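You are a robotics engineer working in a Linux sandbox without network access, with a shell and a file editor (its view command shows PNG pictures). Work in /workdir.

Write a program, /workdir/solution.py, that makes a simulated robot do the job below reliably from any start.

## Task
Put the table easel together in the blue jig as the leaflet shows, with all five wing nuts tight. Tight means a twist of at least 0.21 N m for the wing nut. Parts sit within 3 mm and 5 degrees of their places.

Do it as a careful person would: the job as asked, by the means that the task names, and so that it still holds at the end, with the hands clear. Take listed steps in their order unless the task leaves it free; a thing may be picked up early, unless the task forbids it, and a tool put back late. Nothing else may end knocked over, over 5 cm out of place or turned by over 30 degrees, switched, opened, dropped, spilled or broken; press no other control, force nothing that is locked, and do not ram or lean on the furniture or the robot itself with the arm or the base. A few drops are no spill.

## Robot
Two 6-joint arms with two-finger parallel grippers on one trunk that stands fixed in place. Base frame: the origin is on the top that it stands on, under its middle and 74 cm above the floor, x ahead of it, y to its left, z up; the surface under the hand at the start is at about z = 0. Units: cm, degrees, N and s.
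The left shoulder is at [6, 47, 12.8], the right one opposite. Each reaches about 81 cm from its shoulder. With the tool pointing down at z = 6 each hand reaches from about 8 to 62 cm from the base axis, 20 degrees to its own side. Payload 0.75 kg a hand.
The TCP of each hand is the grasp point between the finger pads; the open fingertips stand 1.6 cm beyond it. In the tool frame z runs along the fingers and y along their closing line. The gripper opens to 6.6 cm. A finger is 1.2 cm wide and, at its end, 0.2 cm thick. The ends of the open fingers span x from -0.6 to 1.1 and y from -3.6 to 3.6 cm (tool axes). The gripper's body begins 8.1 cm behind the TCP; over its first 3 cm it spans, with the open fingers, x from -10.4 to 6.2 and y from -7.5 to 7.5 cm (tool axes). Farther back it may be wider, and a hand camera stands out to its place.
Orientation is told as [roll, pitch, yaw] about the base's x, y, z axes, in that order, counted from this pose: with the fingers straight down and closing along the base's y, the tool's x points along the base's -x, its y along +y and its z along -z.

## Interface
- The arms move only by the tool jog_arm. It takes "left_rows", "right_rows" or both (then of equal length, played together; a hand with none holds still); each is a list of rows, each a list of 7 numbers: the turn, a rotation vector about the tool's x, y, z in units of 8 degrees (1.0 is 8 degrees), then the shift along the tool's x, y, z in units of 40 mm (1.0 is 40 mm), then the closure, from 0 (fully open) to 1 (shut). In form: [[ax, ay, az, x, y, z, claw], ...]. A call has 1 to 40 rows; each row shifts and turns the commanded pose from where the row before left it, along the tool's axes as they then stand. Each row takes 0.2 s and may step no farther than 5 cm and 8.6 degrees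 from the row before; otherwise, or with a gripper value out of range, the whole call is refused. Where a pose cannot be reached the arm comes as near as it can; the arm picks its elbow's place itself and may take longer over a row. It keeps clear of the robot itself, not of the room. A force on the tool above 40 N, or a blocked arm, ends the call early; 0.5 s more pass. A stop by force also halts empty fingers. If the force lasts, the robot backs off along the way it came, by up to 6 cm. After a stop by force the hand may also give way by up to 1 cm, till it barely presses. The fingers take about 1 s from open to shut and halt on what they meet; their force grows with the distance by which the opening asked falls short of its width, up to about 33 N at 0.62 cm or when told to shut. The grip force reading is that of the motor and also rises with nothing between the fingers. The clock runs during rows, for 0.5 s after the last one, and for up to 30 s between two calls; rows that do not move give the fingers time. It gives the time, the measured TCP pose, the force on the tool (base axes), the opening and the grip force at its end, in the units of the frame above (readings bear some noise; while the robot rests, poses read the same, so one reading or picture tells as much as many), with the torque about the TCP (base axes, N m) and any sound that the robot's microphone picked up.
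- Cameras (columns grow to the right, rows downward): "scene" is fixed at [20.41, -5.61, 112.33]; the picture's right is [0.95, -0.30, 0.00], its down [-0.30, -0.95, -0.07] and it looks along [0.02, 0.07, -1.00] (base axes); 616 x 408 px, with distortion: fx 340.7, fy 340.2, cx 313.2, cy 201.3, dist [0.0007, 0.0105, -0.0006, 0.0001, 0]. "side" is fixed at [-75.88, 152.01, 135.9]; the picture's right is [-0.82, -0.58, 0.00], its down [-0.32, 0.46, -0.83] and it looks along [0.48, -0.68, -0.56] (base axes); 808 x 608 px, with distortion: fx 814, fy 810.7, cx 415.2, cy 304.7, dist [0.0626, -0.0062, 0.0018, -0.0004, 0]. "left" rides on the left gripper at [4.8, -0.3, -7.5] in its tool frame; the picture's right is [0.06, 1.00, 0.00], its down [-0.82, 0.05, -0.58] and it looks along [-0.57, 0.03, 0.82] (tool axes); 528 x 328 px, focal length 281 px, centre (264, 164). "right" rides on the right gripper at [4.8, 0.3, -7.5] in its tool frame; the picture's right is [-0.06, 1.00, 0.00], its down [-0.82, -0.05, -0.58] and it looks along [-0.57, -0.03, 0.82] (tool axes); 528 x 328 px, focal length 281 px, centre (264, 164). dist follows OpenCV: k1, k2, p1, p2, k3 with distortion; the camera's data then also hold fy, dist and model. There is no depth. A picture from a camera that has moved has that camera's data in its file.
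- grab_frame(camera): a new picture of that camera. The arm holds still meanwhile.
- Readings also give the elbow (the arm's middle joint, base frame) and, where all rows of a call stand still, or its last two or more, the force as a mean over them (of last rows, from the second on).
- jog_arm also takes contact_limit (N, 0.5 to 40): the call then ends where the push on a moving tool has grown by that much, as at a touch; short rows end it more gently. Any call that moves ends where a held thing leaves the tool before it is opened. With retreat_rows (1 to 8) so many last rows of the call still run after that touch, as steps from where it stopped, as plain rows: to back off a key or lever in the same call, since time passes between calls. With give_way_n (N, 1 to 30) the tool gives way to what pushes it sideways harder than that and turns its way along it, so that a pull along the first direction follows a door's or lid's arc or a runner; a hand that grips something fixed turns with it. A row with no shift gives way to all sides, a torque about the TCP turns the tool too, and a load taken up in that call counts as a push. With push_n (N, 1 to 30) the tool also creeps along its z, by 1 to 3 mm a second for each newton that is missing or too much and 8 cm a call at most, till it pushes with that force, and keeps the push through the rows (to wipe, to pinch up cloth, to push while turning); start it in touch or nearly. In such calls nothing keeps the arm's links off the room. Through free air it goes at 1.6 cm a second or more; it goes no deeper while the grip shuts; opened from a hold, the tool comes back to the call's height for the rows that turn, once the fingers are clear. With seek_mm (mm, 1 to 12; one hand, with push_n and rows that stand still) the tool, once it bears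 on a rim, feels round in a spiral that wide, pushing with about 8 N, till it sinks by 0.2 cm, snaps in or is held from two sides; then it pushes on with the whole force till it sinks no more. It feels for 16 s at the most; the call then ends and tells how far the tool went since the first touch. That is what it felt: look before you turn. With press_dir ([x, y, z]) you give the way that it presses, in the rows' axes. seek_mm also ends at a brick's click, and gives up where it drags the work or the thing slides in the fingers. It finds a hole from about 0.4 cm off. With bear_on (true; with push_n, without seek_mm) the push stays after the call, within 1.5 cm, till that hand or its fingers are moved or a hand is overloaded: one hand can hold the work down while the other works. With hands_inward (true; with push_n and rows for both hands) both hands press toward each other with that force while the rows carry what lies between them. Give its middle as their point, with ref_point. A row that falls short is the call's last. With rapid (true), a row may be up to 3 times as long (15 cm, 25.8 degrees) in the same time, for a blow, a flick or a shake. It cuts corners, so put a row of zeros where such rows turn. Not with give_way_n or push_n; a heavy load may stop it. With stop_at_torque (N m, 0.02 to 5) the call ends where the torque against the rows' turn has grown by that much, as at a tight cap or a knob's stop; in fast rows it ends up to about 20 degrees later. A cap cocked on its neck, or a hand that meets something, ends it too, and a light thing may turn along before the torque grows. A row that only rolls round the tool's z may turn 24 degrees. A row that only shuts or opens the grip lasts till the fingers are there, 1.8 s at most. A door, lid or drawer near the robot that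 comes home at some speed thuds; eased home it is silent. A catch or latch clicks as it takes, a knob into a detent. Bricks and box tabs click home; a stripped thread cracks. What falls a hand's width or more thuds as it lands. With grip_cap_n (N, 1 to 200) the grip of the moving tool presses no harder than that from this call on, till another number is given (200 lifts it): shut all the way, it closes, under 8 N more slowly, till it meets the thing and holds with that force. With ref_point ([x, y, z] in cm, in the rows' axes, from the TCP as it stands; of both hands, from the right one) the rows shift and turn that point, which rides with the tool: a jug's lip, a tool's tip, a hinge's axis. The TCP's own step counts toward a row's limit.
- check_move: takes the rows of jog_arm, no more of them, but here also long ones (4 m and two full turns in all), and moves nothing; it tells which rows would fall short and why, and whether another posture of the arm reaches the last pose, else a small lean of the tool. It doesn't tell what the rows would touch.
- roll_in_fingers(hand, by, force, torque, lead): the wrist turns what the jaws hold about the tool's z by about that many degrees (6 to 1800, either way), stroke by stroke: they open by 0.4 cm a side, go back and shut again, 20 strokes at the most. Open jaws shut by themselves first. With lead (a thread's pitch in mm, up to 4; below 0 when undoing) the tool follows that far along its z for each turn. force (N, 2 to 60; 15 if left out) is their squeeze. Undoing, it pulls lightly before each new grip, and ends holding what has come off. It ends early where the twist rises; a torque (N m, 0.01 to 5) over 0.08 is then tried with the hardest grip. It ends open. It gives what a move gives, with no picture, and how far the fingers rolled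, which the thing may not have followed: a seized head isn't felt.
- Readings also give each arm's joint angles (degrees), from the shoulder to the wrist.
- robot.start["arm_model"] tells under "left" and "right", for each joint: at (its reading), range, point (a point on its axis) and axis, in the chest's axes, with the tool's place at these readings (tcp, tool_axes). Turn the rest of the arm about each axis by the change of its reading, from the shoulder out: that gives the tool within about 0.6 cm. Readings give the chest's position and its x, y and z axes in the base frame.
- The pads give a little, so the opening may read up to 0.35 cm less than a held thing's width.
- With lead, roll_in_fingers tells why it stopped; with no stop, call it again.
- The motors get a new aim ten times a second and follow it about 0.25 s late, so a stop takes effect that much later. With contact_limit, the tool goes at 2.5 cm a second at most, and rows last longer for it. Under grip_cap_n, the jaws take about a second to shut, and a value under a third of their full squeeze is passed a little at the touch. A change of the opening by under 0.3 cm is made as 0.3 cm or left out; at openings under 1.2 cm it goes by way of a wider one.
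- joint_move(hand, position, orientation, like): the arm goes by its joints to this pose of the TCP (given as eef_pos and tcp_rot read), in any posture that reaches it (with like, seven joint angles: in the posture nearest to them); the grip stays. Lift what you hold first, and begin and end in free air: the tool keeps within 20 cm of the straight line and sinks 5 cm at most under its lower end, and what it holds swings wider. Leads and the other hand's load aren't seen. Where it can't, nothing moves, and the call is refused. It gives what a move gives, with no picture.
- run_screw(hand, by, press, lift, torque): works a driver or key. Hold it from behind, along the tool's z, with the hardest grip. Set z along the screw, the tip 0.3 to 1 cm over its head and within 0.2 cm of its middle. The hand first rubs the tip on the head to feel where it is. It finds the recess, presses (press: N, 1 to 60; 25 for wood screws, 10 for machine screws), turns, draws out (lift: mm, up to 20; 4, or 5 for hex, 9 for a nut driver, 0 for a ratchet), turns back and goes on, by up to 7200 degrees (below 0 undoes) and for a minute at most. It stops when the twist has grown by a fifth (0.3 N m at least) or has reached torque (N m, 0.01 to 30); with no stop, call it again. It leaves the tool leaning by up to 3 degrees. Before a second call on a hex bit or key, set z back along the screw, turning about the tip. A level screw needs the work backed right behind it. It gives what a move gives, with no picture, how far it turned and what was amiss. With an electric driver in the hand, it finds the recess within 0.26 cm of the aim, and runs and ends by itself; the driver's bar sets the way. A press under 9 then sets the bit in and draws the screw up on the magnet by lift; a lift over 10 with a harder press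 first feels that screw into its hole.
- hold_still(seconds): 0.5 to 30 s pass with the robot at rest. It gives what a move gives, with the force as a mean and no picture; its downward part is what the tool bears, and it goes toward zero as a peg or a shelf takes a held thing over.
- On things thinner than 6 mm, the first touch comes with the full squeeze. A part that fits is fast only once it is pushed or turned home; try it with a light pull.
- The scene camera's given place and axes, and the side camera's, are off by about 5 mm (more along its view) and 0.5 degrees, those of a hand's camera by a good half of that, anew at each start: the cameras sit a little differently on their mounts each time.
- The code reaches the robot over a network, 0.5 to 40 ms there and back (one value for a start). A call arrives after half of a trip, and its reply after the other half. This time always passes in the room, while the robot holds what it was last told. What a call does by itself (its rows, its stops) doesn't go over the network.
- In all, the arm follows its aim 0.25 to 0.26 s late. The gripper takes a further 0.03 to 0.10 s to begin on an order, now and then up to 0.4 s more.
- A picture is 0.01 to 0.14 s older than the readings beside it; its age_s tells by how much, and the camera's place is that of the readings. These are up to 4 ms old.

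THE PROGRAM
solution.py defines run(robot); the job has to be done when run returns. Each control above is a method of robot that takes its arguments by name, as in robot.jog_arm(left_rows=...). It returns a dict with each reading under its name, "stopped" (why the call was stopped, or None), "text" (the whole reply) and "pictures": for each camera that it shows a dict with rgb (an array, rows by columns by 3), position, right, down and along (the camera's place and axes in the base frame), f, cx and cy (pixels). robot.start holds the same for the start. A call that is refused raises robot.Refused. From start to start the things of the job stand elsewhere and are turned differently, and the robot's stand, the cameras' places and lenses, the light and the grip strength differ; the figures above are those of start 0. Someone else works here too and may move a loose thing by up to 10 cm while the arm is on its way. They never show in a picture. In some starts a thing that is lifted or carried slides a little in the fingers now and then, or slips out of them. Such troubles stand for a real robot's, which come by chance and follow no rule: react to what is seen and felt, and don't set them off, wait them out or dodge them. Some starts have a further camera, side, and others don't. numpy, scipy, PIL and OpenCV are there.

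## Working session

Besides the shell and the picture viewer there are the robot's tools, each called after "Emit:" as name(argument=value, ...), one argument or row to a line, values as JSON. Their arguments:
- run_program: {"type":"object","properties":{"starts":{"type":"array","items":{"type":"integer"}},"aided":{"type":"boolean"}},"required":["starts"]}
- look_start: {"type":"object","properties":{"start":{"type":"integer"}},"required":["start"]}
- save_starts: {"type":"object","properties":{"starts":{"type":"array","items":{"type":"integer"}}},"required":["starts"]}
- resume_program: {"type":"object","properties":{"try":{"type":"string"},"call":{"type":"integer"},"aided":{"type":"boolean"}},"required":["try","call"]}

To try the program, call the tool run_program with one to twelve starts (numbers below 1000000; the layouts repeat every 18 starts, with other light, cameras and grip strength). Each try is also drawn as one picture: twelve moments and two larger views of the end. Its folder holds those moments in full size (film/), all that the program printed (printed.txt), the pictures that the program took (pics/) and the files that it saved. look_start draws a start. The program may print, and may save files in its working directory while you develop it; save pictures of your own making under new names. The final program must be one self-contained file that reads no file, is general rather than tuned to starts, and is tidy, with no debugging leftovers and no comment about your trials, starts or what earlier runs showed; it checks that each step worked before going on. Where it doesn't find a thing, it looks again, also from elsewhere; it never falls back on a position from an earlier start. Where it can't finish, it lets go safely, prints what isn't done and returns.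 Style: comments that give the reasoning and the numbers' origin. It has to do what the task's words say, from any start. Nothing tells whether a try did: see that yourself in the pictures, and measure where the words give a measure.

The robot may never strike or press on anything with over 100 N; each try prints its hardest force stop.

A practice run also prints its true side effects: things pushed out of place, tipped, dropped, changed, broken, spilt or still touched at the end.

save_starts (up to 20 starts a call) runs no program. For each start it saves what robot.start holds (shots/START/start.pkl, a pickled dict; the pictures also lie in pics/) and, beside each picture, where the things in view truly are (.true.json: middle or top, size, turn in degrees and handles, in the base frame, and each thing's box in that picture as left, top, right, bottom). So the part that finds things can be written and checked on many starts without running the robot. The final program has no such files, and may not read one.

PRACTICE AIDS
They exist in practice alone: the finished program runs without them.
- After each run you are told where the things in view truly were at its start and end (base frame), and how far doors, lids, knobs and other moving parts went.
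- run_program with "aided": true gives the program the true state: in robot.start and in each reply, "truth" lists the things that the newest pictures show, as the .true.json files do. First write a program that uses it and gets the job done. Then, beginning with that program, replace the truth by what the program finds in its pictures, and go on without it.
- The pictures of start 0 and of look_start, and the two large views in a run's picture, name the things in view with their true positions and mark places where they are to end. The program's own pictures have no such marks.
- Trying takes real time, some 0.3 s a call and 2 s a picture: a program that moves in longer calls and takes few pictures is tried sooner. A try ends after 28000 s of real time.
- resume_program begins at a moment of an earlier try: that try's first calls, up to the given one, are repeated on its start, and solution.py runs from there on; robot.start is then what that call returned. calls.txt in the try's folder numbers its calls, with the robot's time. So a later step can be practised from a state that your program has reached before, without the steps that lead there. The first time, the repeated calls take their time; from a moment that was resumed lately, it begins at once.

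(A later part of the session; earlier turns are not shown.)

```bash
cd /workdir; wc -l src/*; cat src/10_space.py src/40_arm.py
```

```text
   130 src/10_space.py
   225 src/20_shapes.py
   180 src/30_sight.py
   249 src/35_find.py
   324 src/40_arm.py
   255 src/50_look.py
   358 src/60_handle.py
   148 src/70_job.py
  1869 total
from copy import copy
from dataclasses import dataclass, replace

import cv2
import numpy as np
from scipy.optimize import least_squares
from scipy.spatial import ConvexHull

# ------------------------------------------------------------------ poses
# A pose is a 4 x 4 matrix; lengths are in cm, angles in radians.

X, Y, Z = np.eye(3)
DEG = np.pi / 180


def turn(v):
    """The rotation matrix of a rotation vector."""
    return cv2.Rodrigues(np.asarray(v, float))[0]


def about(axis, angle):
    """The rotation matrix about axis 0, 1 or 2 for an angle; or a stack of them, for an array of angles."""
    R, i, j = np.zeros(np.shape(angle) + (3, 3)), (axis + 1) % 3, (axis + 2) % 3
    R[..., axis, axis] = 1
    R[..., i, i] = R[..., j, j] = np.cos(angle)
    R[..., j, i], R[..., i, j] = np.sin(angle), -np.sin(angle)
    return R


def turn_of(R):
    """The rotation vector of a rotation matrix."""
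    v = np.array([R[2, 1] - R[1, 2], R[0, 2] - R[2, 0], R[1, 0] - R[0, 1]]) / 2
    cos = (np.trace(R[:3, :3]) - 1) / 2
    if cos < -0.9:
        return cv2.Rodrigues(np.ascontiguousarray(R[:3, :3]))[0].ravel()
    return v / np.sinc(np.arctan2(norm(v), cos) / np.pi)


def norm(v):
    return np.linalg.norm(v, axis=-1)


def unit(v):
    return v / (norm(v)[..., None] + 1e-12)


def pose(p=(0, 0, 0), R=np.eye(3)):
    T = np.zeros(np.shape(p)[:-1] + (4, 4))
    T[..., :3, :3], T[..., :3, 3], T[..., 3, 3] = R, p, 1
    return T


def level(x, y, z, yaw=0.0):
    return pose((x, y, z), turn(Z * yaw))


def inv(T):
    return pose(-T[:3, :3].T @ T[:3, 3], T[:3, :3].T)


def app(T, points):
    """The points as placed by a pose, or by each of a stack of poses."""
    return np.asarray(points) @ np.swapaxes(T[..., :3, :3], -1, -2) + (T[:3, 3] if T.ndim == 2 else T[:, None, :3, 3])


def moved(T, step, pivot=None):
    """T shifted by step[:3] and turned by step[3:] about a pivot (its origin if none)."""
    pivot = T[:3, 3] if pivot is None else pivot
    R = turn(step[3:]) if len(step) > 3 else np.eye(3)
    return pose(R @ (T[:3, 3] - pivot) + pivot + step[:3], R @ T[:3, :3])


def raised(T, height):
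    return pose(Z * height) @ T


def gap(A, B):
    """The step that moved() needs to take pose B to pose A."""
    return np.r_[A[:3, 3] - B[:3, 3], turn_of(A[:3, :3] @ B[:3, :3].T)]


def heading(v):
    return np.arctan2(v[..., 1], v[..., 0])


def tilt(T):
    """The angle in degrees between a pose's z axis and the vertical."""
    return np.arccos(np.clip(T[2, 2], -1, 1)) / DEG


# ------------------------------------------------------------------ kinematics
# Link lengths and joint ranges are those of robot.start["arm_model"]. Joint
# angles are counted alike on both arms here, the elbow's from square. The
# functions also take stacks of postures or poses, which the planning needs.

DOWN = np.diag([-1.0, 1.0, -1.0])        # the tool's axes at roll, pitch, yaw = 0
FLANGE = turn(Y * -90 * DEG) @ DOWN
SHOULDER = {"left": np.array([6, 47, 12.8]), "right": np.array([6, -47, 12.8])}
UPPER_ARM, FOREARM, HAND = np.array([6.0, 0, 30]), 30.0, 19.975
LOWEST = np.array([-175, -104, -65, -120, 12, -175]) * DEG
HIGHEST = np.array([175, 70, 88, 120, 126, 175]) * DEG


def elbow_of(side, q):
    return SHOULDER[side] + about(2, q[..., 0]) @ about(1, q[..., 1]) @ UPPER_ARM


def tool_of(side, q):
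    fore = about(2, q[..., 0]) @ about(1, q[..., 1] + q[..., 2])
    hand = fore @ about(0, q[..., 3]) @ about(1, q[..., 4]) @ about(0, q[..., 5])
    return pose(elbow_of(side, q) + fore[..., 0] * FOREARM + hand[..., 0] * HAND, hand @ FLANGE)


def joints_of(side, T):
    """Joint angles, elbow up. Out of reach the elbow comes out straight, beyond its range."""
    hand = T[..., :3, :3] @ FLANGE.T
    wrist = T[..., :3, 3] - hand[..., 0] * HAND - SHOULDER[side]
    upper = norm(UPPER_ARM)
    bend = np.arccos(np.clip((norm(wrist) ** 2 - upper ** 2 - FOREARM ** 2) / (2 * upper * FOREARM), -1, 1))
    rise = np.arctan2(wrist[..., 2], norm(wrist[..., :2])) + np.arctan2(FOREARM * np.sin(bend), upper + FOREARM * np.cos(bend))
    shoulder = np.arctan2(UPPER_ARM[2], UPPER_ARM[0]) - rise
    M = np.moveaxis(about(1, rise - bend) @ about(2, -heading(wrist)) @ hand, (-2, -1), (0, 1))
    return np.stack([heading(wrist), shoulder, bend - rise - shoulder, np.arctan2(M[1, 0], -M[2, 0]),
                     np.arccos(np.clip(M[0, 0], -1, 1)), np.arctan2(M[0, 1], M[0, 2])], -1)


def hanging(yaw, lean=(0, 0, 0)):
    """Tool axes with the fingers down and the camera looking toward yaw, then leant by a rotation vector."""
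    return turn(lean) @ turn(Z * yaw) @ DOWN


# ------------------------------------------------------------------ arms

# What must stay clear, in the tool frame: the gripper's body as the task gives
# it, with 1 cm more for the camera block on its -x side, and the wrist behind it.
BODY = np.vstack([np.vstack([corners, Solid(corners, BLACK, 2.5).edges[:, :3]])
                  for corners in (box((-11.4, 6.2), (-3, 3), (-8.1, -13)), box((-4, 4), (-7.5, 7.5), (-8.1, -13)),
                                  box((-4.5, 4.5), (-4.5, 4.5), (-13, -24)))])


def hand_points(opening):
    return np.vstack([BODY, both_fingers(BLADE, opening)])


class Trouble(Exception):
    """A step did not work; whoever catches this looks again or gives up."""


class Unreachable(Trouble):
    """The arm has no posture for what was asked; nothing has moved."""


class Room:
    """The free space. The bench's corner and the leaflet lie at fixed distances from where the jig was set out."""

    def __init__(self, things):
        self.jig = np.array([25.0, 0])     # the tightest case, until the jig has been seen
        self.things, self.charted, self.chart = things, None, None

    @property
    def relief(self):
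        state = [thing.T.tobytes() for thing in self.things()]
        if state != self.charted:
            self.charted, self.chart = state, Relief(self.things())
        return self.chart

    def open_at(self, points):
        """Which points are clear of the walls, the slanting leaflet, the arms' feet and the camera's pole."""
        x, y, z = np.moveaxis(points, -1, 0)
        jig_x, jig_y = self.jig
        behind = np.where(abs(y - jig_y) < 32, jig_x + 18.5 + 0.5 * z, jig_x + 39)
        return (y > jig_y - 55.5) & (x < behind) & (np.hypot(x, y) > 6.5 - 2.3 * ramp(z, 7, 10)) & (np.hypot(x - 6, abs(y) - 47) > 7.5)

    def on_table(self, points):
        """Which points lie over open table; the floor beyond its edges is as warm in colour as wood."""
        return self.open_at(points) & (points[..., 0] > 3) & (points[..., 1] < self.jig[1] + 60)

    def spares_arm(self, side, q, opening, margin=0.0):
        """Whether a posture keeps the elbow off the side wall, and the hand off the arm's own foot.

        Near its foot an arm leans back; its elbow is about 5 cm thick. The robot
        keeps the hand 1.5 cm off the foot, a cone 20 cm wide and 8 cm high."""
        points = app(tool_of(side, q), hand_points(opening))
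        foot = np.where(points[..., 2] < 9.5, 11.3 - 0.07 * points[..., 2], 7.5)
        return ((elbow_of(side, q)[..., 1] > self.jig[1] - 50.6 + margin)
                & (norm(points[..., :2] - SHOULDER[side][:2]) > foot + margin).all(-1))


class Arm:
    """One arm. Poses given to it and by it are true poses, corrected by its calibration."""

    def __init__(self, robot, side, room):
        self.robot, self.side, self.room = robot, side, room
        self.offsets, self.shift = np.zeros(6), np.zeros(3)   # of the joints' zeros, and of the arm's foot
        self.take(robot.start)
        self.aim = self.read
        self.given_mount = self.mount = inv(self.read) @ View(robot.start["pictures"][side], self.opening).read
        self.gape = min(self.opening, OPEN)       # the opening that is asked for
        self.cast = None                          # how red this arm's camera shows grey
        self.pressed = 0.0                        # how far the last descent's aim went on after the touch

    def take(self, reply):
        roll, pitch, yaw = np.array(reply[self.side + "_tcp_rot"]) * DEG
        self.read = pose(reply[self.side + "_eef_pos"], turn(Z * yaw) @ turn(Y * pitch) @ turn(X * roll) @ DOWN)
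        self.opening = reply[self.side + "_opening"]
        self.force, self.torque = np.array(reply[self.side + "_force"]), np.array(reply[self.side + "_ft_torque"])

    def as_true(self, T):
        return pose(self.shift) @ tool_of(self.side, joints_of(self.side, T) + self.offsets)

    def as_read(self, T):
        return tool_of(self.side, self.joints(T))

    def joints(self, T):
        return joints_of(self.side, pose(-self.shift) @ T) - self.offsets

    @property
    def T(self):
        return self.as_true(self.read)

    def strain(self, poses, opening, margin=5):
        """How awkward each of a stack of poses is: near the joints' ends, or with the gripper's body near the ground.

        It is infinite where the arm cannot go, keeping margin degrees from those ends."""
        q = self.joints(poses)
        play = np.minimum(q - LOWEST, HIGHEST - q) / DEG
        strain, k = np.full(len(poses), np.inf), np.flatnonzero((play > margin).all(1) & (poses[:, 2, 2] < -np.cos(57 * DEG)))
        k = k[self.room.open_at(app(poses[k], hand_points(opening))).all(1)]
        k = k[self.room.spares_arm(self.side, q[k], opening, 0.2)]
        headroom = self.room.relief.headroom(app(poses[k], BODY), 1)
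        strain[k] = np.where(headroom > 0.7, 2 * (ramp(-play[k], -25, 0) ** 2).sum(1) + ramp(-headroom, -2.2, -0.7), np.inf)
        return strain

    def reaches(self, T, opening, margin=5):
        return self.strain(T[None], opening, margin)[0] < np.inf

    # -------------------------------------------------------------- moving

    def rows(self, aims):
        """Rows that take the tool through these aims, which are poses as read."""
        rows = []
        for aim in aims:
            step, self.aim = inv(self.aim) @ aim, aim
            rows.append([*map(float, np.r_[turn_of(step) / DEG / 8, step[:3, 3] / 4, 1 - self.gape / OPEN])])
        return rows

    def play(self, rows, **options):
        """Gives why the arm stopped early, or None."""
        for first in range(0, len(rows), 40):
            try:
                reply = self.robot.jog_arm(**{self.side + "_rows": rows[first:first + 40]}, **options)
            except self.robot.Refused as refusal:
                raise Trouble(f"the {self.side} arm refused a move: {refusal}")
            self.take(reply)
            stopped = reply["stopped"] or ("out of reach" if "out of reach" in reply["text"] else None)
            if stopped:
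                self.aim = self.read     # a stop drops the command
                return stopped
        return None

    def gripping(self, opening):
        """A row that only works the fingers."""
        self.gape = opening
        return [[0, 0, 0, 0, 0, 0, float(1 - opening / OPEN)]]

    def rolling(self, angle, per_row=23 * DEG):
        """Rows that only roll the wrist, to this angle of its joint."""
        by = angle - joints_of(self.side, self.aim)[5]
        count = int(abs(by) / per_row) + 1
        self.aim = self.aim @ pose(R=turn(Z * by))
        return [[0, 0, float(by / count / DEG / 8), 0, 0, 0, float(1 - self.gape / OPEN)]] * count

    def follow(self, aims):
        stopped = self.play(self.rows(aims) + self.gripping(self.gape))
        if stopped:
            raise Trouble(f"the {self.side} arm was stopped: {stopped}")

    def way(self, start, end, step):
        """Aims from start to end: the place goes straight, the axes as the joints take them, so no joint wraps."""
        q0, q1 = joints_of(self.side, start), joints_of(self.side, end)
        fine = np.linspace(0, 1, 25)
        axes = [tool_of(self.side, q0 + s * (q1 - q0))[:3, :3] for s in fine]
        swing = max(norm(turn_of(a.T @ b)) for a, b in zip(axes, axes[1:])) * 24 / DEG
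        n = int(np.ceil(max(norm(end[:3, 3] - start[:3, 3]) / step, swing / 7.5, 1)))
        # Half steps at both ends ease the start and the stop.
        shares = (np.arange(n) + 0.5) / n if n > 2 else np.arange(1, n) / n
        return [pose(start[:3, 3] + s * (end[:3, 3] - start[:3, 3]), tool_of(self.side, q0 + s * (q1 - q0))[:3, :3])
                for s in shares] + [end]

    def eased(self, T):
        """The pose as read, shifted level along the arm until the arm can take it."""
        wrist = T[:3, 3] - T[:3, 2] * HAND - SHOULDER[self.side]
        out = unit(wrist * (1, 1, 0))
        T = moved(T, -out * max(0, norm(wrist[:2]) - np.sqrt(max(0, 59.9 ** 2 - wrist[2] ** 2))))
        for _ in range(80):
            q = joints_of(self.side, T)
            if q[2] < HIGHEST[2] - DEG and self.room.spares_arm(self.side, q, max(self.gape, self.opening)):
                break
            T = moved(T, out * 0.2)
        return T

    def course(self, poses, step):
        """The aims that lead through these poses."""
        aims = [self.eased(self.as_read(poses[0]))]
        for before, T in zip(poses, poses[1:]):
            if not np.allclose(before, T):
                aims += map(self.eased, self.way(aims[-1], self.eased(self.as_read(T)), step))
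        return aims

    def faults(self, route, points):
        """At how many of a route's aims a joint would pass its range, or these points of the tool would touch."""
        aims = np.array(self.course(route, 3))
        q, swept = joints_of(self.side, aims), app(self.as_true(aims), points)
        return (3 * ((q < LOWEST) | (q > HIGHEST)).any(1).sum() + (~self.room.open_at(swept).all(1)).sum()
                + (self.room.relief.headroom(swept, 1) < 0.6).sum())

    def travel(self, T, height, load=np.zeros((0, 3)), step=3.5):
        """Up to at least this height, across, and down to T. load lists points of what the tool carries.

        Where the direct way would touch something, the tool goes higher, or does its turning over open ground."""
        here, points = self.as_true(self.aim), np.vstack([hand_points(self.gape), load])
        best = np.inf, None
        for yard, lift in ((0, 0), (0, 3), (18, 0), (33, 0), (18, 4), (33, 4), (0, 7)):
            start, end = (raised(P, max(0, height + lift - P[2, 3])) for P in (here, T))
            over = self.room.jig[0] - 3, np.sign(SHOULDER[self.side][1]) * yard, max(start[2, 3], end[2, 3])
            route = [start, pose(over, start[:3, :3]), pose(over, end[:3, :3]), end] if yard else [start, end]
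            best = min(best, (self.faults(route, points), route), key=lambda entry: entry[0])
            if best[0] == 0:
                break
        if best[0]: note("route", faults=int(best[0]), n=len(best[1]), why=why_route(self, best[1], points))
        self.follow(self.course([here, *best[1], T], step))

    def miss(self, T):
        """The step that the tool still has to make to T, by the readings."""
        return gap(self.as_read(T), self.read)

    def nudged(self, step):
        """The aim for a small step from where the tool is. It moves by the same joint angles, so it keeps its lead."""
        change = joints_of(self.side, moved(self.read, step)) - joints_of(self.side, self.read)
        return self.eased(tool_of(self.side, np.clip(joints_of(self.side, self.aim) + change, LOWEST + DEG, HIGHEST - DEG)))

    def withdraw(self, distance):
        heights = np.linspace(0, distance, int(distance / 0.7) + 2)[1:]
        self.follow([self.nudged(Z * height) for height in heights])

    def correction(self, T):
        """The sideways and turning step toward T, less what is too small for the sticking joints to follow."""
        miss = self.miss(T)
        out = unit((T[:3, 3] - SHOULDER[self.side]) * (1, 1, 0))
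        along = out * (miss[:3] @ out)
        parts = (along, 0.02), (miss[:3] * (1, 1, 0) - along, 0.025), (miss[3:5], 0.5 * DEG), (miss[5:], 0.08 * DEG)
        along, across, tip, swing = (part * max(0, 1 - slack / (norm(part) + 1e-9)) for part, slack in parts)
        step = np.r_[along + across, tip, swing]
        return step / max(1, norm(step[:3]) / 1.5, norm(step[3:]) / DEG / 5)

    def sink(self, T, meet=0.0, within=0.1, press=4):
        """Come down onto T, steering until the height meet above it. Gives how far above T the tool ends.

        The soft joints rest millimetres off their aim, but keep that lead while
        they go on one way; so the steps shrink toward the meeting and never go
        back. A touch is told by the upward force passing that of friction by press."""
        friction, waits, behind = 4.0, 0, 0.0
        for _ in range(70):
            miss = self.miss(T)
            height = -miss[2]
            if height < 0.05 or behind > 1.8 or (behind > 0.2 and self.force[2] > friction + press):
                break
            step = self.correction(T) * (0.8 if height > meet + 1 else 0.55 if height > meet - 0.1 else 0)
            down = max(0.14, 0.27 * (height - meet - 0.3)) if height > meet - 0.3 else min(0.25, height + 0.05)
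            if 0 < height - meet < 0.5 and norm(miss[:2]) > within and waits < 4:
                down, waits = 0.03, waits + 1
            self.follow([self.nudged(step - np.r_[0, 0, down, 0, 0, 0])])
            gone = height + self.miss(T)[2]
            behind = max(0, behind + 0.8 * down - gone)
            if gone > 0.6 * down and height > meet + 0.4:
                friction = max(friction, self.force[2])
        self.pressed = behind / 0.8
        return -self.miss(T)[2]

    def grip(self, opening):
        self.play(self.gripping(opening))

    # -------------------------------------------------------------- seeing

    def see(self):
        view = View(self.robot.grab_frame(camera=self.side)["pictures"][self.side], self.opening)
        view.cast = self.cast
        self.settle_view(view)
        return view

    def settle_view(self, view):
        view.place(self.as_true(view.read @ inv(self.given_mount)), self.mount)

    def calibrate_mount(self, views):
        """Find the camera's true place on the hand from the fingers' outline, which all pictures share."""
        fingers = Thing("fingers", np.eye(4), blade_outline())
        for view in views:
            view.T, view.open = self.given_mount, np.ones_like(view.open)
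        fit = Fit([(view, fingers) for view in views], [], (0.2, 0.2, 0.2, 0.1, 0.1, 0.1), (24, 20, 14, 10, 6, 4, 3, 2))
        self.mount = inv(fingers.T) @ self.given_mount
        for view in views:
            self.settle_view(view)
        return fit.score

    def sighting(self, view, jig, fit):
        """What a view with the jig fitted in it says: the joints' angles, the camera's pose in the jig's frame, its weight."""
        lever = np.eye(6)
        lever[:3, 3:] = np.cross(view.T[:3, 3] - jig.middle, np.eye(3))
        # Constant zero errors leave about 0.7 mm and 0.15 degrees of a camera's pose unexplained.
        spread = lever @ np.linalg.inv(fit.information) @ lever.T + np.diag([0.07] * 3 + [0.15 * DEG] * 3) ** 2
        return joints_of(self.side, view.read @ inv(self.given_mount)), inv(jig.T) @ view.T, np.linalg.cholesky(np.linalg.inv(spread)).T

    def calibrate_joints(self, sightings, jig, jig_is_known):
        """Find the joints' zero errors that make all sightings agree, and the jig's place if it is new. Gives their misfit."""
        # The first arm sets the frame; the second one's foot may stand a centimetre or two off in it.
        scale = np.r_[np.array([1, 1, 1, 2.5, 2.5, 2.5]) * DEG,
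                      (1.5, 1.5, 0.3, 0, 0, 0) if jig_is_known else (0, 0, 0.3, 5, 5, 0.3)]
        flat = level(*jig.T[:2, 3], 0, heading(jig.T[:3, 0]))

        def unpack(x):
            offsets, shift, (dx, dy, yaw) = np.split(x * scale, (6, 9))
            return offsets, shift, moved(flat, np.array([dx, dy, 0, 0, 0, yaw]))

        def misfit(x):
            offsets, shift, T = unpack(x)
            return np.concatenate([x] + [weight @ gap(T @ camera, pose(shift) @ tool_of(self.side, q + offsets) @ self.mount)
                                         for q, camera, weight in sightings])

        solution = least_squares(misfit, np.zeros(12), loss="soft_l1", f_scale=2)
        self.offsets, self.shift, jig.T = unpack(solution.x)
        return np.sqrt(np.mean(solution.fun[12:] ** 2))

    def viewpoint(self, point, R, distance, row=100):
        """The tool pose with axes R whose camera sees the point at this distance, mid-picture in this row."""
        sight = app(self.mount, unit(np.array([0, (row - 164) / 281, 1])) * distance)
        return pose(point - R @ sight, R)

    def glance(self, point, distance, yaw, pitch=0, roll=0, row=100, floor=14):
        """Picture a point from the reachable pose nearest to the one wished for (pitch and roll in degrees)."""
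        point = np.asarray(point, float)
        sideways = np.cross(unit((point - SHOULDER[self.side]) * (1, 1, 0)), Z)
        changes = sorted(box((0, 1, -1, 2, -2, 3, -3), (0, 1, -1, 2, -2, 3, -3, 4, -4), (0, 1, 2, -1, -2)), key=lambda c: np.dot(c, c))
        for swing, lean, nearer in changes:
            R = hanging(yaw + swing * 20 * DEG, sideways * lean * 8 * DEG) @ turn(np.array([roll, pitch, 0]) * DEG)
            T = self.viewpoint(point, R, distance * (1 - 0.1 * nearer), row)
            tips = app(T, both_fingers(BLADE, self.gape))
            if self.reaches(T, self.gape) and self.room.relief.headroom(tips, 2) > 1.5:
                self.travel(T, floor)
                return self.see()
        raise Unreachable(f"the {self.side} camera cannot look at {np.round(point)}")

    def bearing(self, point):
        return heading(point - SHOULDER[self.side])
```

```bash
cd /workdir; cat src/60_handle.py
```

```text
# ------------------------------------------------------------------ ways to hold things

WIDTH = {"ledge": 2.0, "head rail": 2.2, "leg": 2.0, "mast": 2.2, "prop": 1.8, "washer": 2 * WASHER_RADIUS, "nut": 2 * NUT_BODY}
CARRY = 8.8      # a carried part's underside stays this high: above the tallest stud with its nut
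AROUND = np.arange(12) * 30 * DEG


@dataclass(eq=False)
class Hold:
    """One way to hold a part. G is the tool's pose in the part's frame; the lower the cost, the safer the hold."""
    G: np.ndarray
    width: float
    cost: float
    firm: bool = True            # whether the pads square the part up, so that its pose in the hand is known
    arm: Arm = None
    opening: float = OPEN        # of the fingers on their way down
    goal: np.ndarray = None      # the part's pose at the end of the move

    def plus(self, cost, **changes):
        return replace(self, cost=self.cost + cost, **changes)


def cheapest(holds):
    return min(holds, key=lambda hold: hold.cost, default=None)


def pinch(point, yaw, lean):
    """The tool pose with the pads over a point and their lowest corners at its height, the camera looking toward yaw.

    A negative lean (degrees, about the closing line) lowers the camera's side of the hand."""
    R = hanging(yaw) @ turn(Y * lean * DEG)
    T = pose(point - R @ (TIP_X - 0.48 * np.clip(lean / 40, -1, 1), 0, TIP), R)
    return raised(T, point[2] - app(T, FINGERTIP)[:, 2].min())


def holds_across(kind, places, yaws, leans):
    """Holds across a rail or slat; the first place and an upright hand are best."""
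    height = 1.9 if kind == "ledge" else 0.25      # clear of the jig's guides, or of what a slat lies on
    return [Hold(pinch(np.array([x, 0, height]), yaw, lean), WIDTH[kind], 0.1 * abs(x - places[0]) + (lean / 40) ** 2)
            for x in places for yaw in yaws for lean in leans]


def seating_holds(kind):
    """The holds in which a part can be put into its seat while the camera sees both."""
    if kind in ("ledge", "head rail"):
        return [hold for yaw, s in ((0, 1), (np.pi, -1))
                for hold in holds_across(kind, s * np.array([1.0, -0.5, 2.5]), (yaw,), (0, -10, 10, -20, 20, -30))]
    if kind in LONG_PARTS:
        places = (-10, -12, -8, -14) if kind == "prop" else (LEG_HOLE if kind == "leg" else MAST_HOLE) + np.array([2.5, 1.5, 4])
        return holds_across(kind, places, (0,), (0, -10, 10, -20))
    if kind == "washer":
        # On its stand the fingers can go down past it on both sides; elsewhere they go down to the ground.
        return [Hold(pinch(Z * height, yaw, lean), WIDTH[kind], cost + (lean / 20) ** 2) for lean in (0, -8, 8, -15, 15)
                for height, yaws, cost in ((-0.3, (0, np.pi), 0), (0, AROUND, 1.5)) for yaw in yaws]
    # A nut is held by its body, with the wrist's axis through its wings, so that rolling the wrist turns it.
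    holds = []
    for yaw in (0, np.pi):
        for lean in (0, -4, 4, -7, 7, -10, 10, -13, 13):
            T = pinch(np.zeros(3), yaw, lean)
            holds.append(Hold(moved(T, -app(T, (0.1, 0, TIP - 1)) * (1, 1, 0)), WIDTH[kind], (lean / 8) ** 2 + 3 * (abs(lean) > 10)))
    return holds


def shifting_holds(part, ground):
    """Any holds that will do for laying a part somewhere else as it is."""
    if part.kind in LONG_PARTS and tilt(part.T) < 45:
        return holds_across(part.kind, part.shape.middle[0] + np.array([0, -3, 3, -6, 6, -9]), (0, np.pi), (0, -15, 15, -30))
    if part.kind in LONG_PARTS:
        # A rail on its side is taken by its top and bottom faces, beside its middle peg.
        body = part.shape.solids[0]
        flat = pose(body.middle, turn(X * -90 * DEG * np.sign(part.T[2, 1])))
        return [Hold(flat @ pinch(np.array([x, 0, z]), yaw, lean), 2 * body.middle[2], 0.1 * abs(x) + z + 1 + (lean / 40) ** 2)
                for x in (-2.2, 2.2, -4, 4) for z in (-0.7, -0.3, 0.1, 0.4) for yaw in (0, np.pi) for lean in (0, -15, 15)]
    holds = []
    for yaw in heading(part.T[:3, 0]) + np.arange(24) * 15 * DEG:
        # A nut is pinched best along its wings or across them, and round its body; else toward one wing.
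        skew = abs(np.sin(2 * (yaw - heading(part.T[:3, 0])))) * (part.kind == "nut")
        line, along = turn(Z * yaw)[:, 1], turn(Z * yaw)[:, 0]
        spread = (part.corners - part.middle) @ line
        for off in (0, -0.7, 0.7) if part.kind == "nut" else (0,):
            point = part.middle + line * (spread.max() + spread.min()) / 2 + along * off
            for rise, lean in ((rise, lean) for rise in (0, 0.3, 0.6, 1.1) for lean in (0, -15, 15, -30, 30)):
                if ground + rise < part.corners[:, 2].max() - 0.25 and (rise == 0 or abs(lean) < 20):
                    T = pinch(np.r_[point[:2], ground + rise], yaw, lean)
                    holds.append(Hold(inv(part.T) @ T, np.ptp(spread), 2 * skew + 3 * abs(off) + 2 * rise + (lean / 30) ** 2, False))
    return holds


def righting_holds(part, ground, leans=(0, 15, 25, 30, 35, -15, -30, -40, -46, -52)):
    """Holds along the x axis of a part that lies on its side, about which the hand can then swing it upright.

    The gripper's body lets the hand lean by 35 degrees to one side and by 55 to the other."""
    if part.kind != "nut":
        foot = Z * (part.shape.solids[0].corners[:, 2].max() + 0.22)
        return [Hold(pinch(foot, yaw, lean), 0.5, (lean / 60) ** 2, False)
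                for yaw in (np.pi / 2, -np.pi / 2) for lean in (30, 40, 45, -40, -48, -55)]
    point, yaw = np.r_[app(part.T, Z * WING_TIP[1])[:2], ground], heading(np.cross(part.T[:3, 0], Z))
    return [Hold(inv(part.T) @ pinch(point, yaw + swing, lean), 2 * WING_TIP[0], (lean / 40) ** 2, False)
            for swing in (0, np.pi) for lean in leans]


# ------------------------------------------------------------------ moving things

class Hands(Bench):
    def __init__(self, robot):
        super().__init__(robot)
        self.part = self.hold = None      # what is being worked on, and how it is held
        self.taken_at = None              # the tool's pose when it last closed on a part
        self.mishaps = []                 # such poses that did not work out

    # -------------------------------------------------------------- planning

    def with_arms(self, holds):
        return [replace(hold, arm=arm) for hold in holds for arm in self.arms]

    def strain(self, hold, places, lift=3):
        """How awkward the hold is with the part at each of a stack of places, and up to lift above them."""
        poses = places @ hold.G
        strain = hold.arm.strain(poses, hold.width + 1.2)
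        k = np.flatnonzero(strain < np.inf)
        strain[k[hold.arm.strain(raised(poses[k], lift), hold.width + 1.2, 2) == np.inf]] = np.inf
        return strain

    def takes(self, part, holds):
        """The best of the holds for taking the part where it lies, each with an opening that its neighbours allow."""
        found, relief = [], Relief(self.world(part))
        for hold in sorted(holds, key=lambda hold: hold.cost):
            T = part.T @ hold.G
            if found and hold.cost > found[0].cost + 3:
                break
            if norm(T[:2, 3] - SHOULDER[hold.arm.side][:2]) > 75 or relief.headroom(app(T, both_fingers(LOWER_BLADE, hold.width))) < -0.12:
                continue
            for play, margin, cost in ((1.8, 0.4, 0), (1.2, 0.4, 0.3), (1.2, 0.2, 0.8), (0.8, 0.2, 1.3), (0.8, 0, 2.5)):
                if relief.headroom(app(T, both_fingers(LOWER_BLADE, hold.width + play)), margin) > -0.12:
                    cost += self.strain(hold, part.T[None])[0]
                    cost += sum(norm(gap(T, other) * (1, 1, 1, 8, 8, 8)) < 1.5 for other in self.mishaps)
                    found += [hold.plus(cost, opening=hold.width + play)] * int(cost < np.inf)
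                    break
        return sorted(found, key=lambda hold: hold.cost)[:12]

    def delivers(self, holds, goals, costs, lift=3):
        """Those of the holds that can bring the part to one of the goals, each with its best goal."""
        totals = [costs + self.strain(hold, goals, lift) for hold in holds]
        return [hold.plus(total.min(), goal=goals[total.argmin()]) for hold, total in zip(holds, totals) if total.min() < np.inf]

    def berths(self, part, relief):
        """Level poses (cost, pose) of a long part's middle where it is borne on both sides and has nothing in its way."""
        low, high = part.shape.corners.min(0) - part.shape.middle, part.shape.corners.max(0) - part.shape.middle
        own = np.array(box(np.arange(low[0] - 1.5, high[0] + 1.5, 0.4), np.linspace(low[1] - 1.5, high[1] + 1.5, 9), (0,)))
        spread = np.minimum(0.25 * (high - low), 3)[:2]
        places = [(0, 0), (-19, 0), (-21, 0)] + [(x, s * y) for x in (0, 6, -6) for y in (25, 30, 35, 40) for s in (1, -1)]
        for x, y in places:
            for yaw in (90, -90) if y == 0 else (0, 90, 180, -90):
                T = self.jig.T @ level(x, y, 0, yaw * DEG)
                heights = relief.under(app(T, own))
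                bearing = own[heights > heights.max() - 0.15, :2]
                if (bearing.min(0) < -spread).all() and (bearing.max(0) > spread).all() and self.room.on_table(app(T, own)).all():
                    yield norm(T[:3, 3] - part.middle) / 40, raised(T, heights.max())

    def clearings(self, part, relief, arms):
        """Level poses (cost, pose) for a small part on flat ground in reach of all the arms.

        The best have room for it to tumble and for a leaning hand, and lie at an easy reach."""
        points = Plan((8, -50), (55, 50), 2).at(0).reshape(-1, 3)
        points[:, 2] = relief.under(points)
        reach = np.max([norm(points[:, :2] - SHOULDER[arm.side][:2]) for arm in arms], 0)
        drops, bumps = ([abs(relief.under(points, s * r) - points[:, 2]) > 0.1 for r in radii]
                        for s, radii in ((-1, (1.8, 3)), (1, (2.4, 4, 6))))
        walled = 1 - self.room.open_at(points[:, None] + np.array(disc(0, 6, 13))).mean(1)
        way = norm(points - part.middle)
        cost = drops[1] + 1.0 * bumps[1] + 0.5 * bumps[2] + 4 * walled + ((reach - 34) / 20) ** 2 + way / 40
        cost[drops[0] | bumps[0] | (relief.under(points, 4) > points[:, 2] + 2.6) | ~self.room.on_table(points + 3 * X) | (way < 3)] = np.inf
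        return [(cost[k], level(*points[k], yaw)) for k in np.argsort(cost)[:50] for yaw in AROUND if cost[k] < np.inf]

    def best_shift(self, part, holds, stances, onward=()):
        """The cheapest hold, with its goal, for laying a part down elsewhere in one of the stances (cost, turn).

        If there are onward holds, the part must then lie so that one of those can take it."""
        relief, found = Relief(self.world(part)), []
        stances = [(cost, pose(-R @ part.shape.middle * (1, 1, 0) - Z * (part.shape.corners @ R.T)[:, 2].min(), R))
                   for cost, R in stances]
        for arm in self.arms:
            own = self.takes(part, [replace(hold, arm=arm) for hold in holds])
            spots = own and list(self.berths(part, relief) if part.kind in LONG_PARTS else
                                 self.clearings(part, relief, [arm, min(onward, key=lambda hold: (hold.cost, hold.arm is not arm)).arm] if onward else [arm]))
            if spots:
                costs, goals = map(np.array, zip(*((a + b, spot @ stance) for a, spot in spots for b, stance in stances)))
                if onward:
                    costs += np.min([hold.cost + self.strain(hold, goals) for hold in onward], 0)
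                found += self.delivers(own, goals, costs)
        return cheapest(found)

    def plan_shift(self, part, onward):
        """How to bring a part nearer to being taken to its seat: stand it up, hand it over or lay it in the open."""
        ground = min(part.corners[:, 2].min(), Relief(self.world(part)).under(part.middle, 0.4))
        if tilt(part.T) < 25:
            holds = shifting_holds(part, ground) + (seating_holds(part.kind) if part.kind == "nut" else [])
            return self.best_shift(part, holds, [(0, np.eye(3))], onward) or self.best_shift(part, holds, [(0, np.eye(3))])
        # Let go at up to 50 degrees, a nut rights itself; the ledge at up to 28.
        rests = (0, 15, 25, 32, 39) if part.kind == "nut" else (0, 10, 18)
        stances = [((rest / 25) ** 2, turn(X * rest * DEG * np.sign(part.T[2, 1]))) for rest in rests]
        hold = self.best_shift(part, righting_holds(part, ground), stances) if abs(part.T[2, 0]) < 0.25 else None
        if hold and hold.cost < 4:
            return hold
        # Laid in the open first, it is easier to stand up.
        holds = shifting_holds(part, ground)
        as_it_is = [(0, turn(Z * -heading(part.T[:3, 0])) @ part.T[:3, :3] if part.kind == "nut" else
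                     turn(X * 90 * DEG * np.sign(part.T[2, 1])))]
        easy = self.with_arms([replace(hold, cost=0) for hold in righting_holds(part, ground, (30, -46))])
        rough = self.best_shift(part, holds, as_it_is, easy) or self.best_shift(part, holds, as_it_is)
        return hold if hold and not (rough and rough.cost + 3 < hold.cost) else rough

    # -------------------------------------------------------------- doing

    def pick(self, part, hold):
        arm, small = self.use(hold.arm), part.kind not in LONG_PARTS
        self.taken_at = part.T @ hold.G
        arm.gape = hold.opening
        arm.travel(raised(self.taken_at, 4.5), CARRY + 3)
        if not self.refit(arm.see(), part):
            self.forget(part)
            raise Trouble(f"the {part.kind} is no longer where it was")
        T = part.T @ hold.G
        # Small parts lie so low that the fingers go down until they touch the ground.
        grounded = small and Relief(self.world(part)).headroom(app(T, both_fingers(FINGERTIP, hold.opening))) < 0.15
        short = arm.sink(raised(T, -0.35 * grounded), 0.5 + 0.2 * grounded, 0.12 if small else 0.2) - 0.35 * grounded
        if short > 0.55:
            raise Trouble(f"the fingers met something {short:.1f} cm too high beside the {part.kind}")
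        arm.grip(0)
        note("gripped", part, short=short, opening=arm.opening, miss=arm.miss(T), pressed=arm.pressed, F=arm.force[2])
        # The pads give by up to 0.35 cm.
        if not (hold.width - 0.45 < arm.opening < hold.width + 0.2 if hold.firm else arm.opening > 0.06):
            raise Trouble(f"the fingers did not close on the {part.kind}")
        # The pads turn the part square to themselves and take it to the middle; the rest stays as it was.
        slip = gap(inv(T) @ raised(arm.T, -short * grounded), np.eye(4))
        hold.G = hold.G @ moved(np.eye(4), slip * (1, 0, 1, 0, 1, 0))
        self.forget(part)
        self.hold, self.taken_at = hold, arm.T
        arm.withdraw(3)

    def carry(self, goal):
        """Bring the held part to goal, low over everything else."""
        arm, there = self.hold.arm, goal @ self.hold.G
        load = app(inv(self.hold.G), self.part.shape.corners)
        height = CARRY + max(T[2, 3] - app(T, load)[:, 2].min() for T in (arm.T, there))
        arm.travel(there, height, load, 2.5)

    def let_go(self, lift=3):
        hold, self.hold = self.hold, None
        self.part.T = hold.arm.T @ inv(hold.G)
        hold.arm.grip(max(hold.arm.opening + 1.3, hold.opening * (not hold.firm)))
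        hold.arm.withdraw(lift)

    def lay(self, goal):
        """Put the held part down at goal. One that is to right itself is let go just short of the ground."""
        arm, part = self.hold.arm, self.part
        self.carry(raised(goal, 2))
        beyond = 0.2 if self.hold.firm else -0.05
        short = arm.sink(raised(goal, -beyond) @ self.hold.G, 0.2, 0.3)
        note("laid", part, short=short - beyond, pressed=arm.pressed, opening=arm.opening, F=arm.force[2])
        self.let_go()
        part.T = raised(part.T, beyond - short)
        if tilt(goal) < 45 and abs(goal[2, 0]) < 0.01:
            part.T = level(*part.T[:2, 3], part.corners[:, 2].min(), heading(part.T[:3, 0]))
        self.loose.append(part)

    def fetch(self, kind, goals):
        """Take a part of this kind in a hold that can bring it to one of the goals, after shifting it if need be."""
        onward = self.delivers(self.with_arms(seating_holds(kind)), np.array(goals), 0, 2.5 if kind == "nut" else 4)
        if not onward:
            raise Trouble(f"no hand reaches the {kind}'s seat")
        self.part = self.locate(kind, [T[:3, 3] for T in self.mishaps])
        for _ in range(6):
            part = self.part
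            direct = cheapest(self.takes(part, onward)) if tilt(part.T) < 25 else None
            shift = None if direct and direct.cost < max(4, cheapest(onward).cost + 2.5) else self.plan_shift(part, onward)
            hold = direct if direct and not (shift and shift.cost < direct.cost) else shift
            if not hold:
                self.taken_at = part.T
                raise Trouble(f"no hand can take the {kind} as it lies")
            note("plan" if hold is direct else "shift", part, arm=hold.arm.side, cost=hold.cost, at=hold.G[:3, 3], lean=180 - tilt(part.T @ hold.G), then=180 - tilt(hold.goal @ hold.G), rest=tilt(hold.goal), to=app(hold.goal, part.shape.middle), w=hold.width, open=hold.opening)
            self.pick(part, hold)
            if hold is direct:
                return
            self.lay(hold.goal)
            self.last_seen[kind] = part.T[:3, 3]
            self.part = self.examine(part) if kind == "nut" else self.locate_washer() if kind == "washer" else part
            if not self.part:
                raise Trouble("the nut has rolled away")
        raise Trouble(f"the {kind} does not come to lie as it should")

    def feel_hold(self, view):
        """Measure how the part sits between the fingers. The pads fix it across; it may have slid or tipped along them."""
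        hold, part = self.hold, self.part
        spin = 5 if part.kind == "nut" else 0.7
        tips = 2 if part.kind in LONG_PARTS else 4
        for wide in (1, 3):
            part.T = view.tool @ inv(hold.G)
            radii = (12, 8, 6, 4, 3, 2) if part.kind in LONG_PARTS else (8, 6, 4, 3, 2, 2)
            fit = Fit([(view, part)], self.world(), (0.3 * wide, 0.05, 0.15 * wide, 0.7, tips * wide, spin),
                      (24, 18) * (wide > 1) + radii, view.tool[:3, :3])
            note("held", part, view, fit, marks=fit.marks, G=gap(inv(view.tool) @ part.T, inv(hold.G)))
            if fit.score > 0.45:
                hold.G = inv(part.T) @ view.tool
                return
        raise Trouble(f"the {part.kind} does not sit in the fingers as it should")

    def sighted(self, seat):
        """The tool pose that puts the held part in its seat (a pose in the jig's frame), by a new picture of both."""
        view = self.hold.arm.see()
        self.feel_hold(view)
        return self.sight_jig(view, [self.part]) @ self.jig.T @ seat @ self.hold.G

    def set_down(self, seat, depth):
        """Lower the held part into its seat; depth is how far it sinks once it meets its studs or guides."""
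        arm, kind = self.hold.arm, self.part.kind
        self.carry(raised(self.jig.T @ seat, depth + 2.6))
        for _ in range(6):
            arm.sink(raised(self.sighted(seat), depth + 1), 0, 0.3)
            T = self.sighted(seat)
            if not arm.reaches(T, arm.opening, 1):
                break
            short = arm.sink(raised(T, -0.2), depth + 0.2, 0.09 if kind in LONG_PARTS else 0.07) - 0.2
            note("lowered", self.part, short=short, miss=arm.miss(T), force=arm.force, pressed=arm.pressed)
            # A nut sinks too little for its height to tell, so a picture must show it on the stud's axis.
            aside = norm(arm.miss(self.sighted(seat))[:2]) if kind == "nut" else 0
            if kind == "nut": note("aside", aside=aside, tr=tr("wing nut", self.part.middle))
            if short < max(0.45, depth - 1) and aside < 0.15:
                return
            arm.withdraw(depth + 3.2 - short)
        raise Trouble(f"the {kind} does not go into its seat")

    def recover(self):
        """After a mishap: put back what is still held, free the hands, and look at the place afresh."""
        if self.taken_at is not None:
            self.mishaps.append(self.taken_at)
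        place = self.part.middle if self.part else self.jig.middle
        if self.hold:
            place = self.hold.arm.T[:3, 3]
            try:
                self.hold.arm.grip(0)
                if self.hold.arm.opening > 0.06:
                    self.hold.arm.withdraw(2)
                    self.lay(self.taken_at @ inv(self.hold.G))
                    place = self.part.middle
            except Trouble as trouble:
                print("While putting it back:", trouble)
        if self.part:
            self.last_seen[self.part.kind] = place
        self.free_hands()
        self.review(*self.round_view(place))

    def free_hands(self):
        self.part = self.hold = self.taken_at = None
        for arm in self.busy:
            arm.grip(min(OPEN, max(arm.gape, arm.opening + 1.2)))
            arm.withdraw(3)
```

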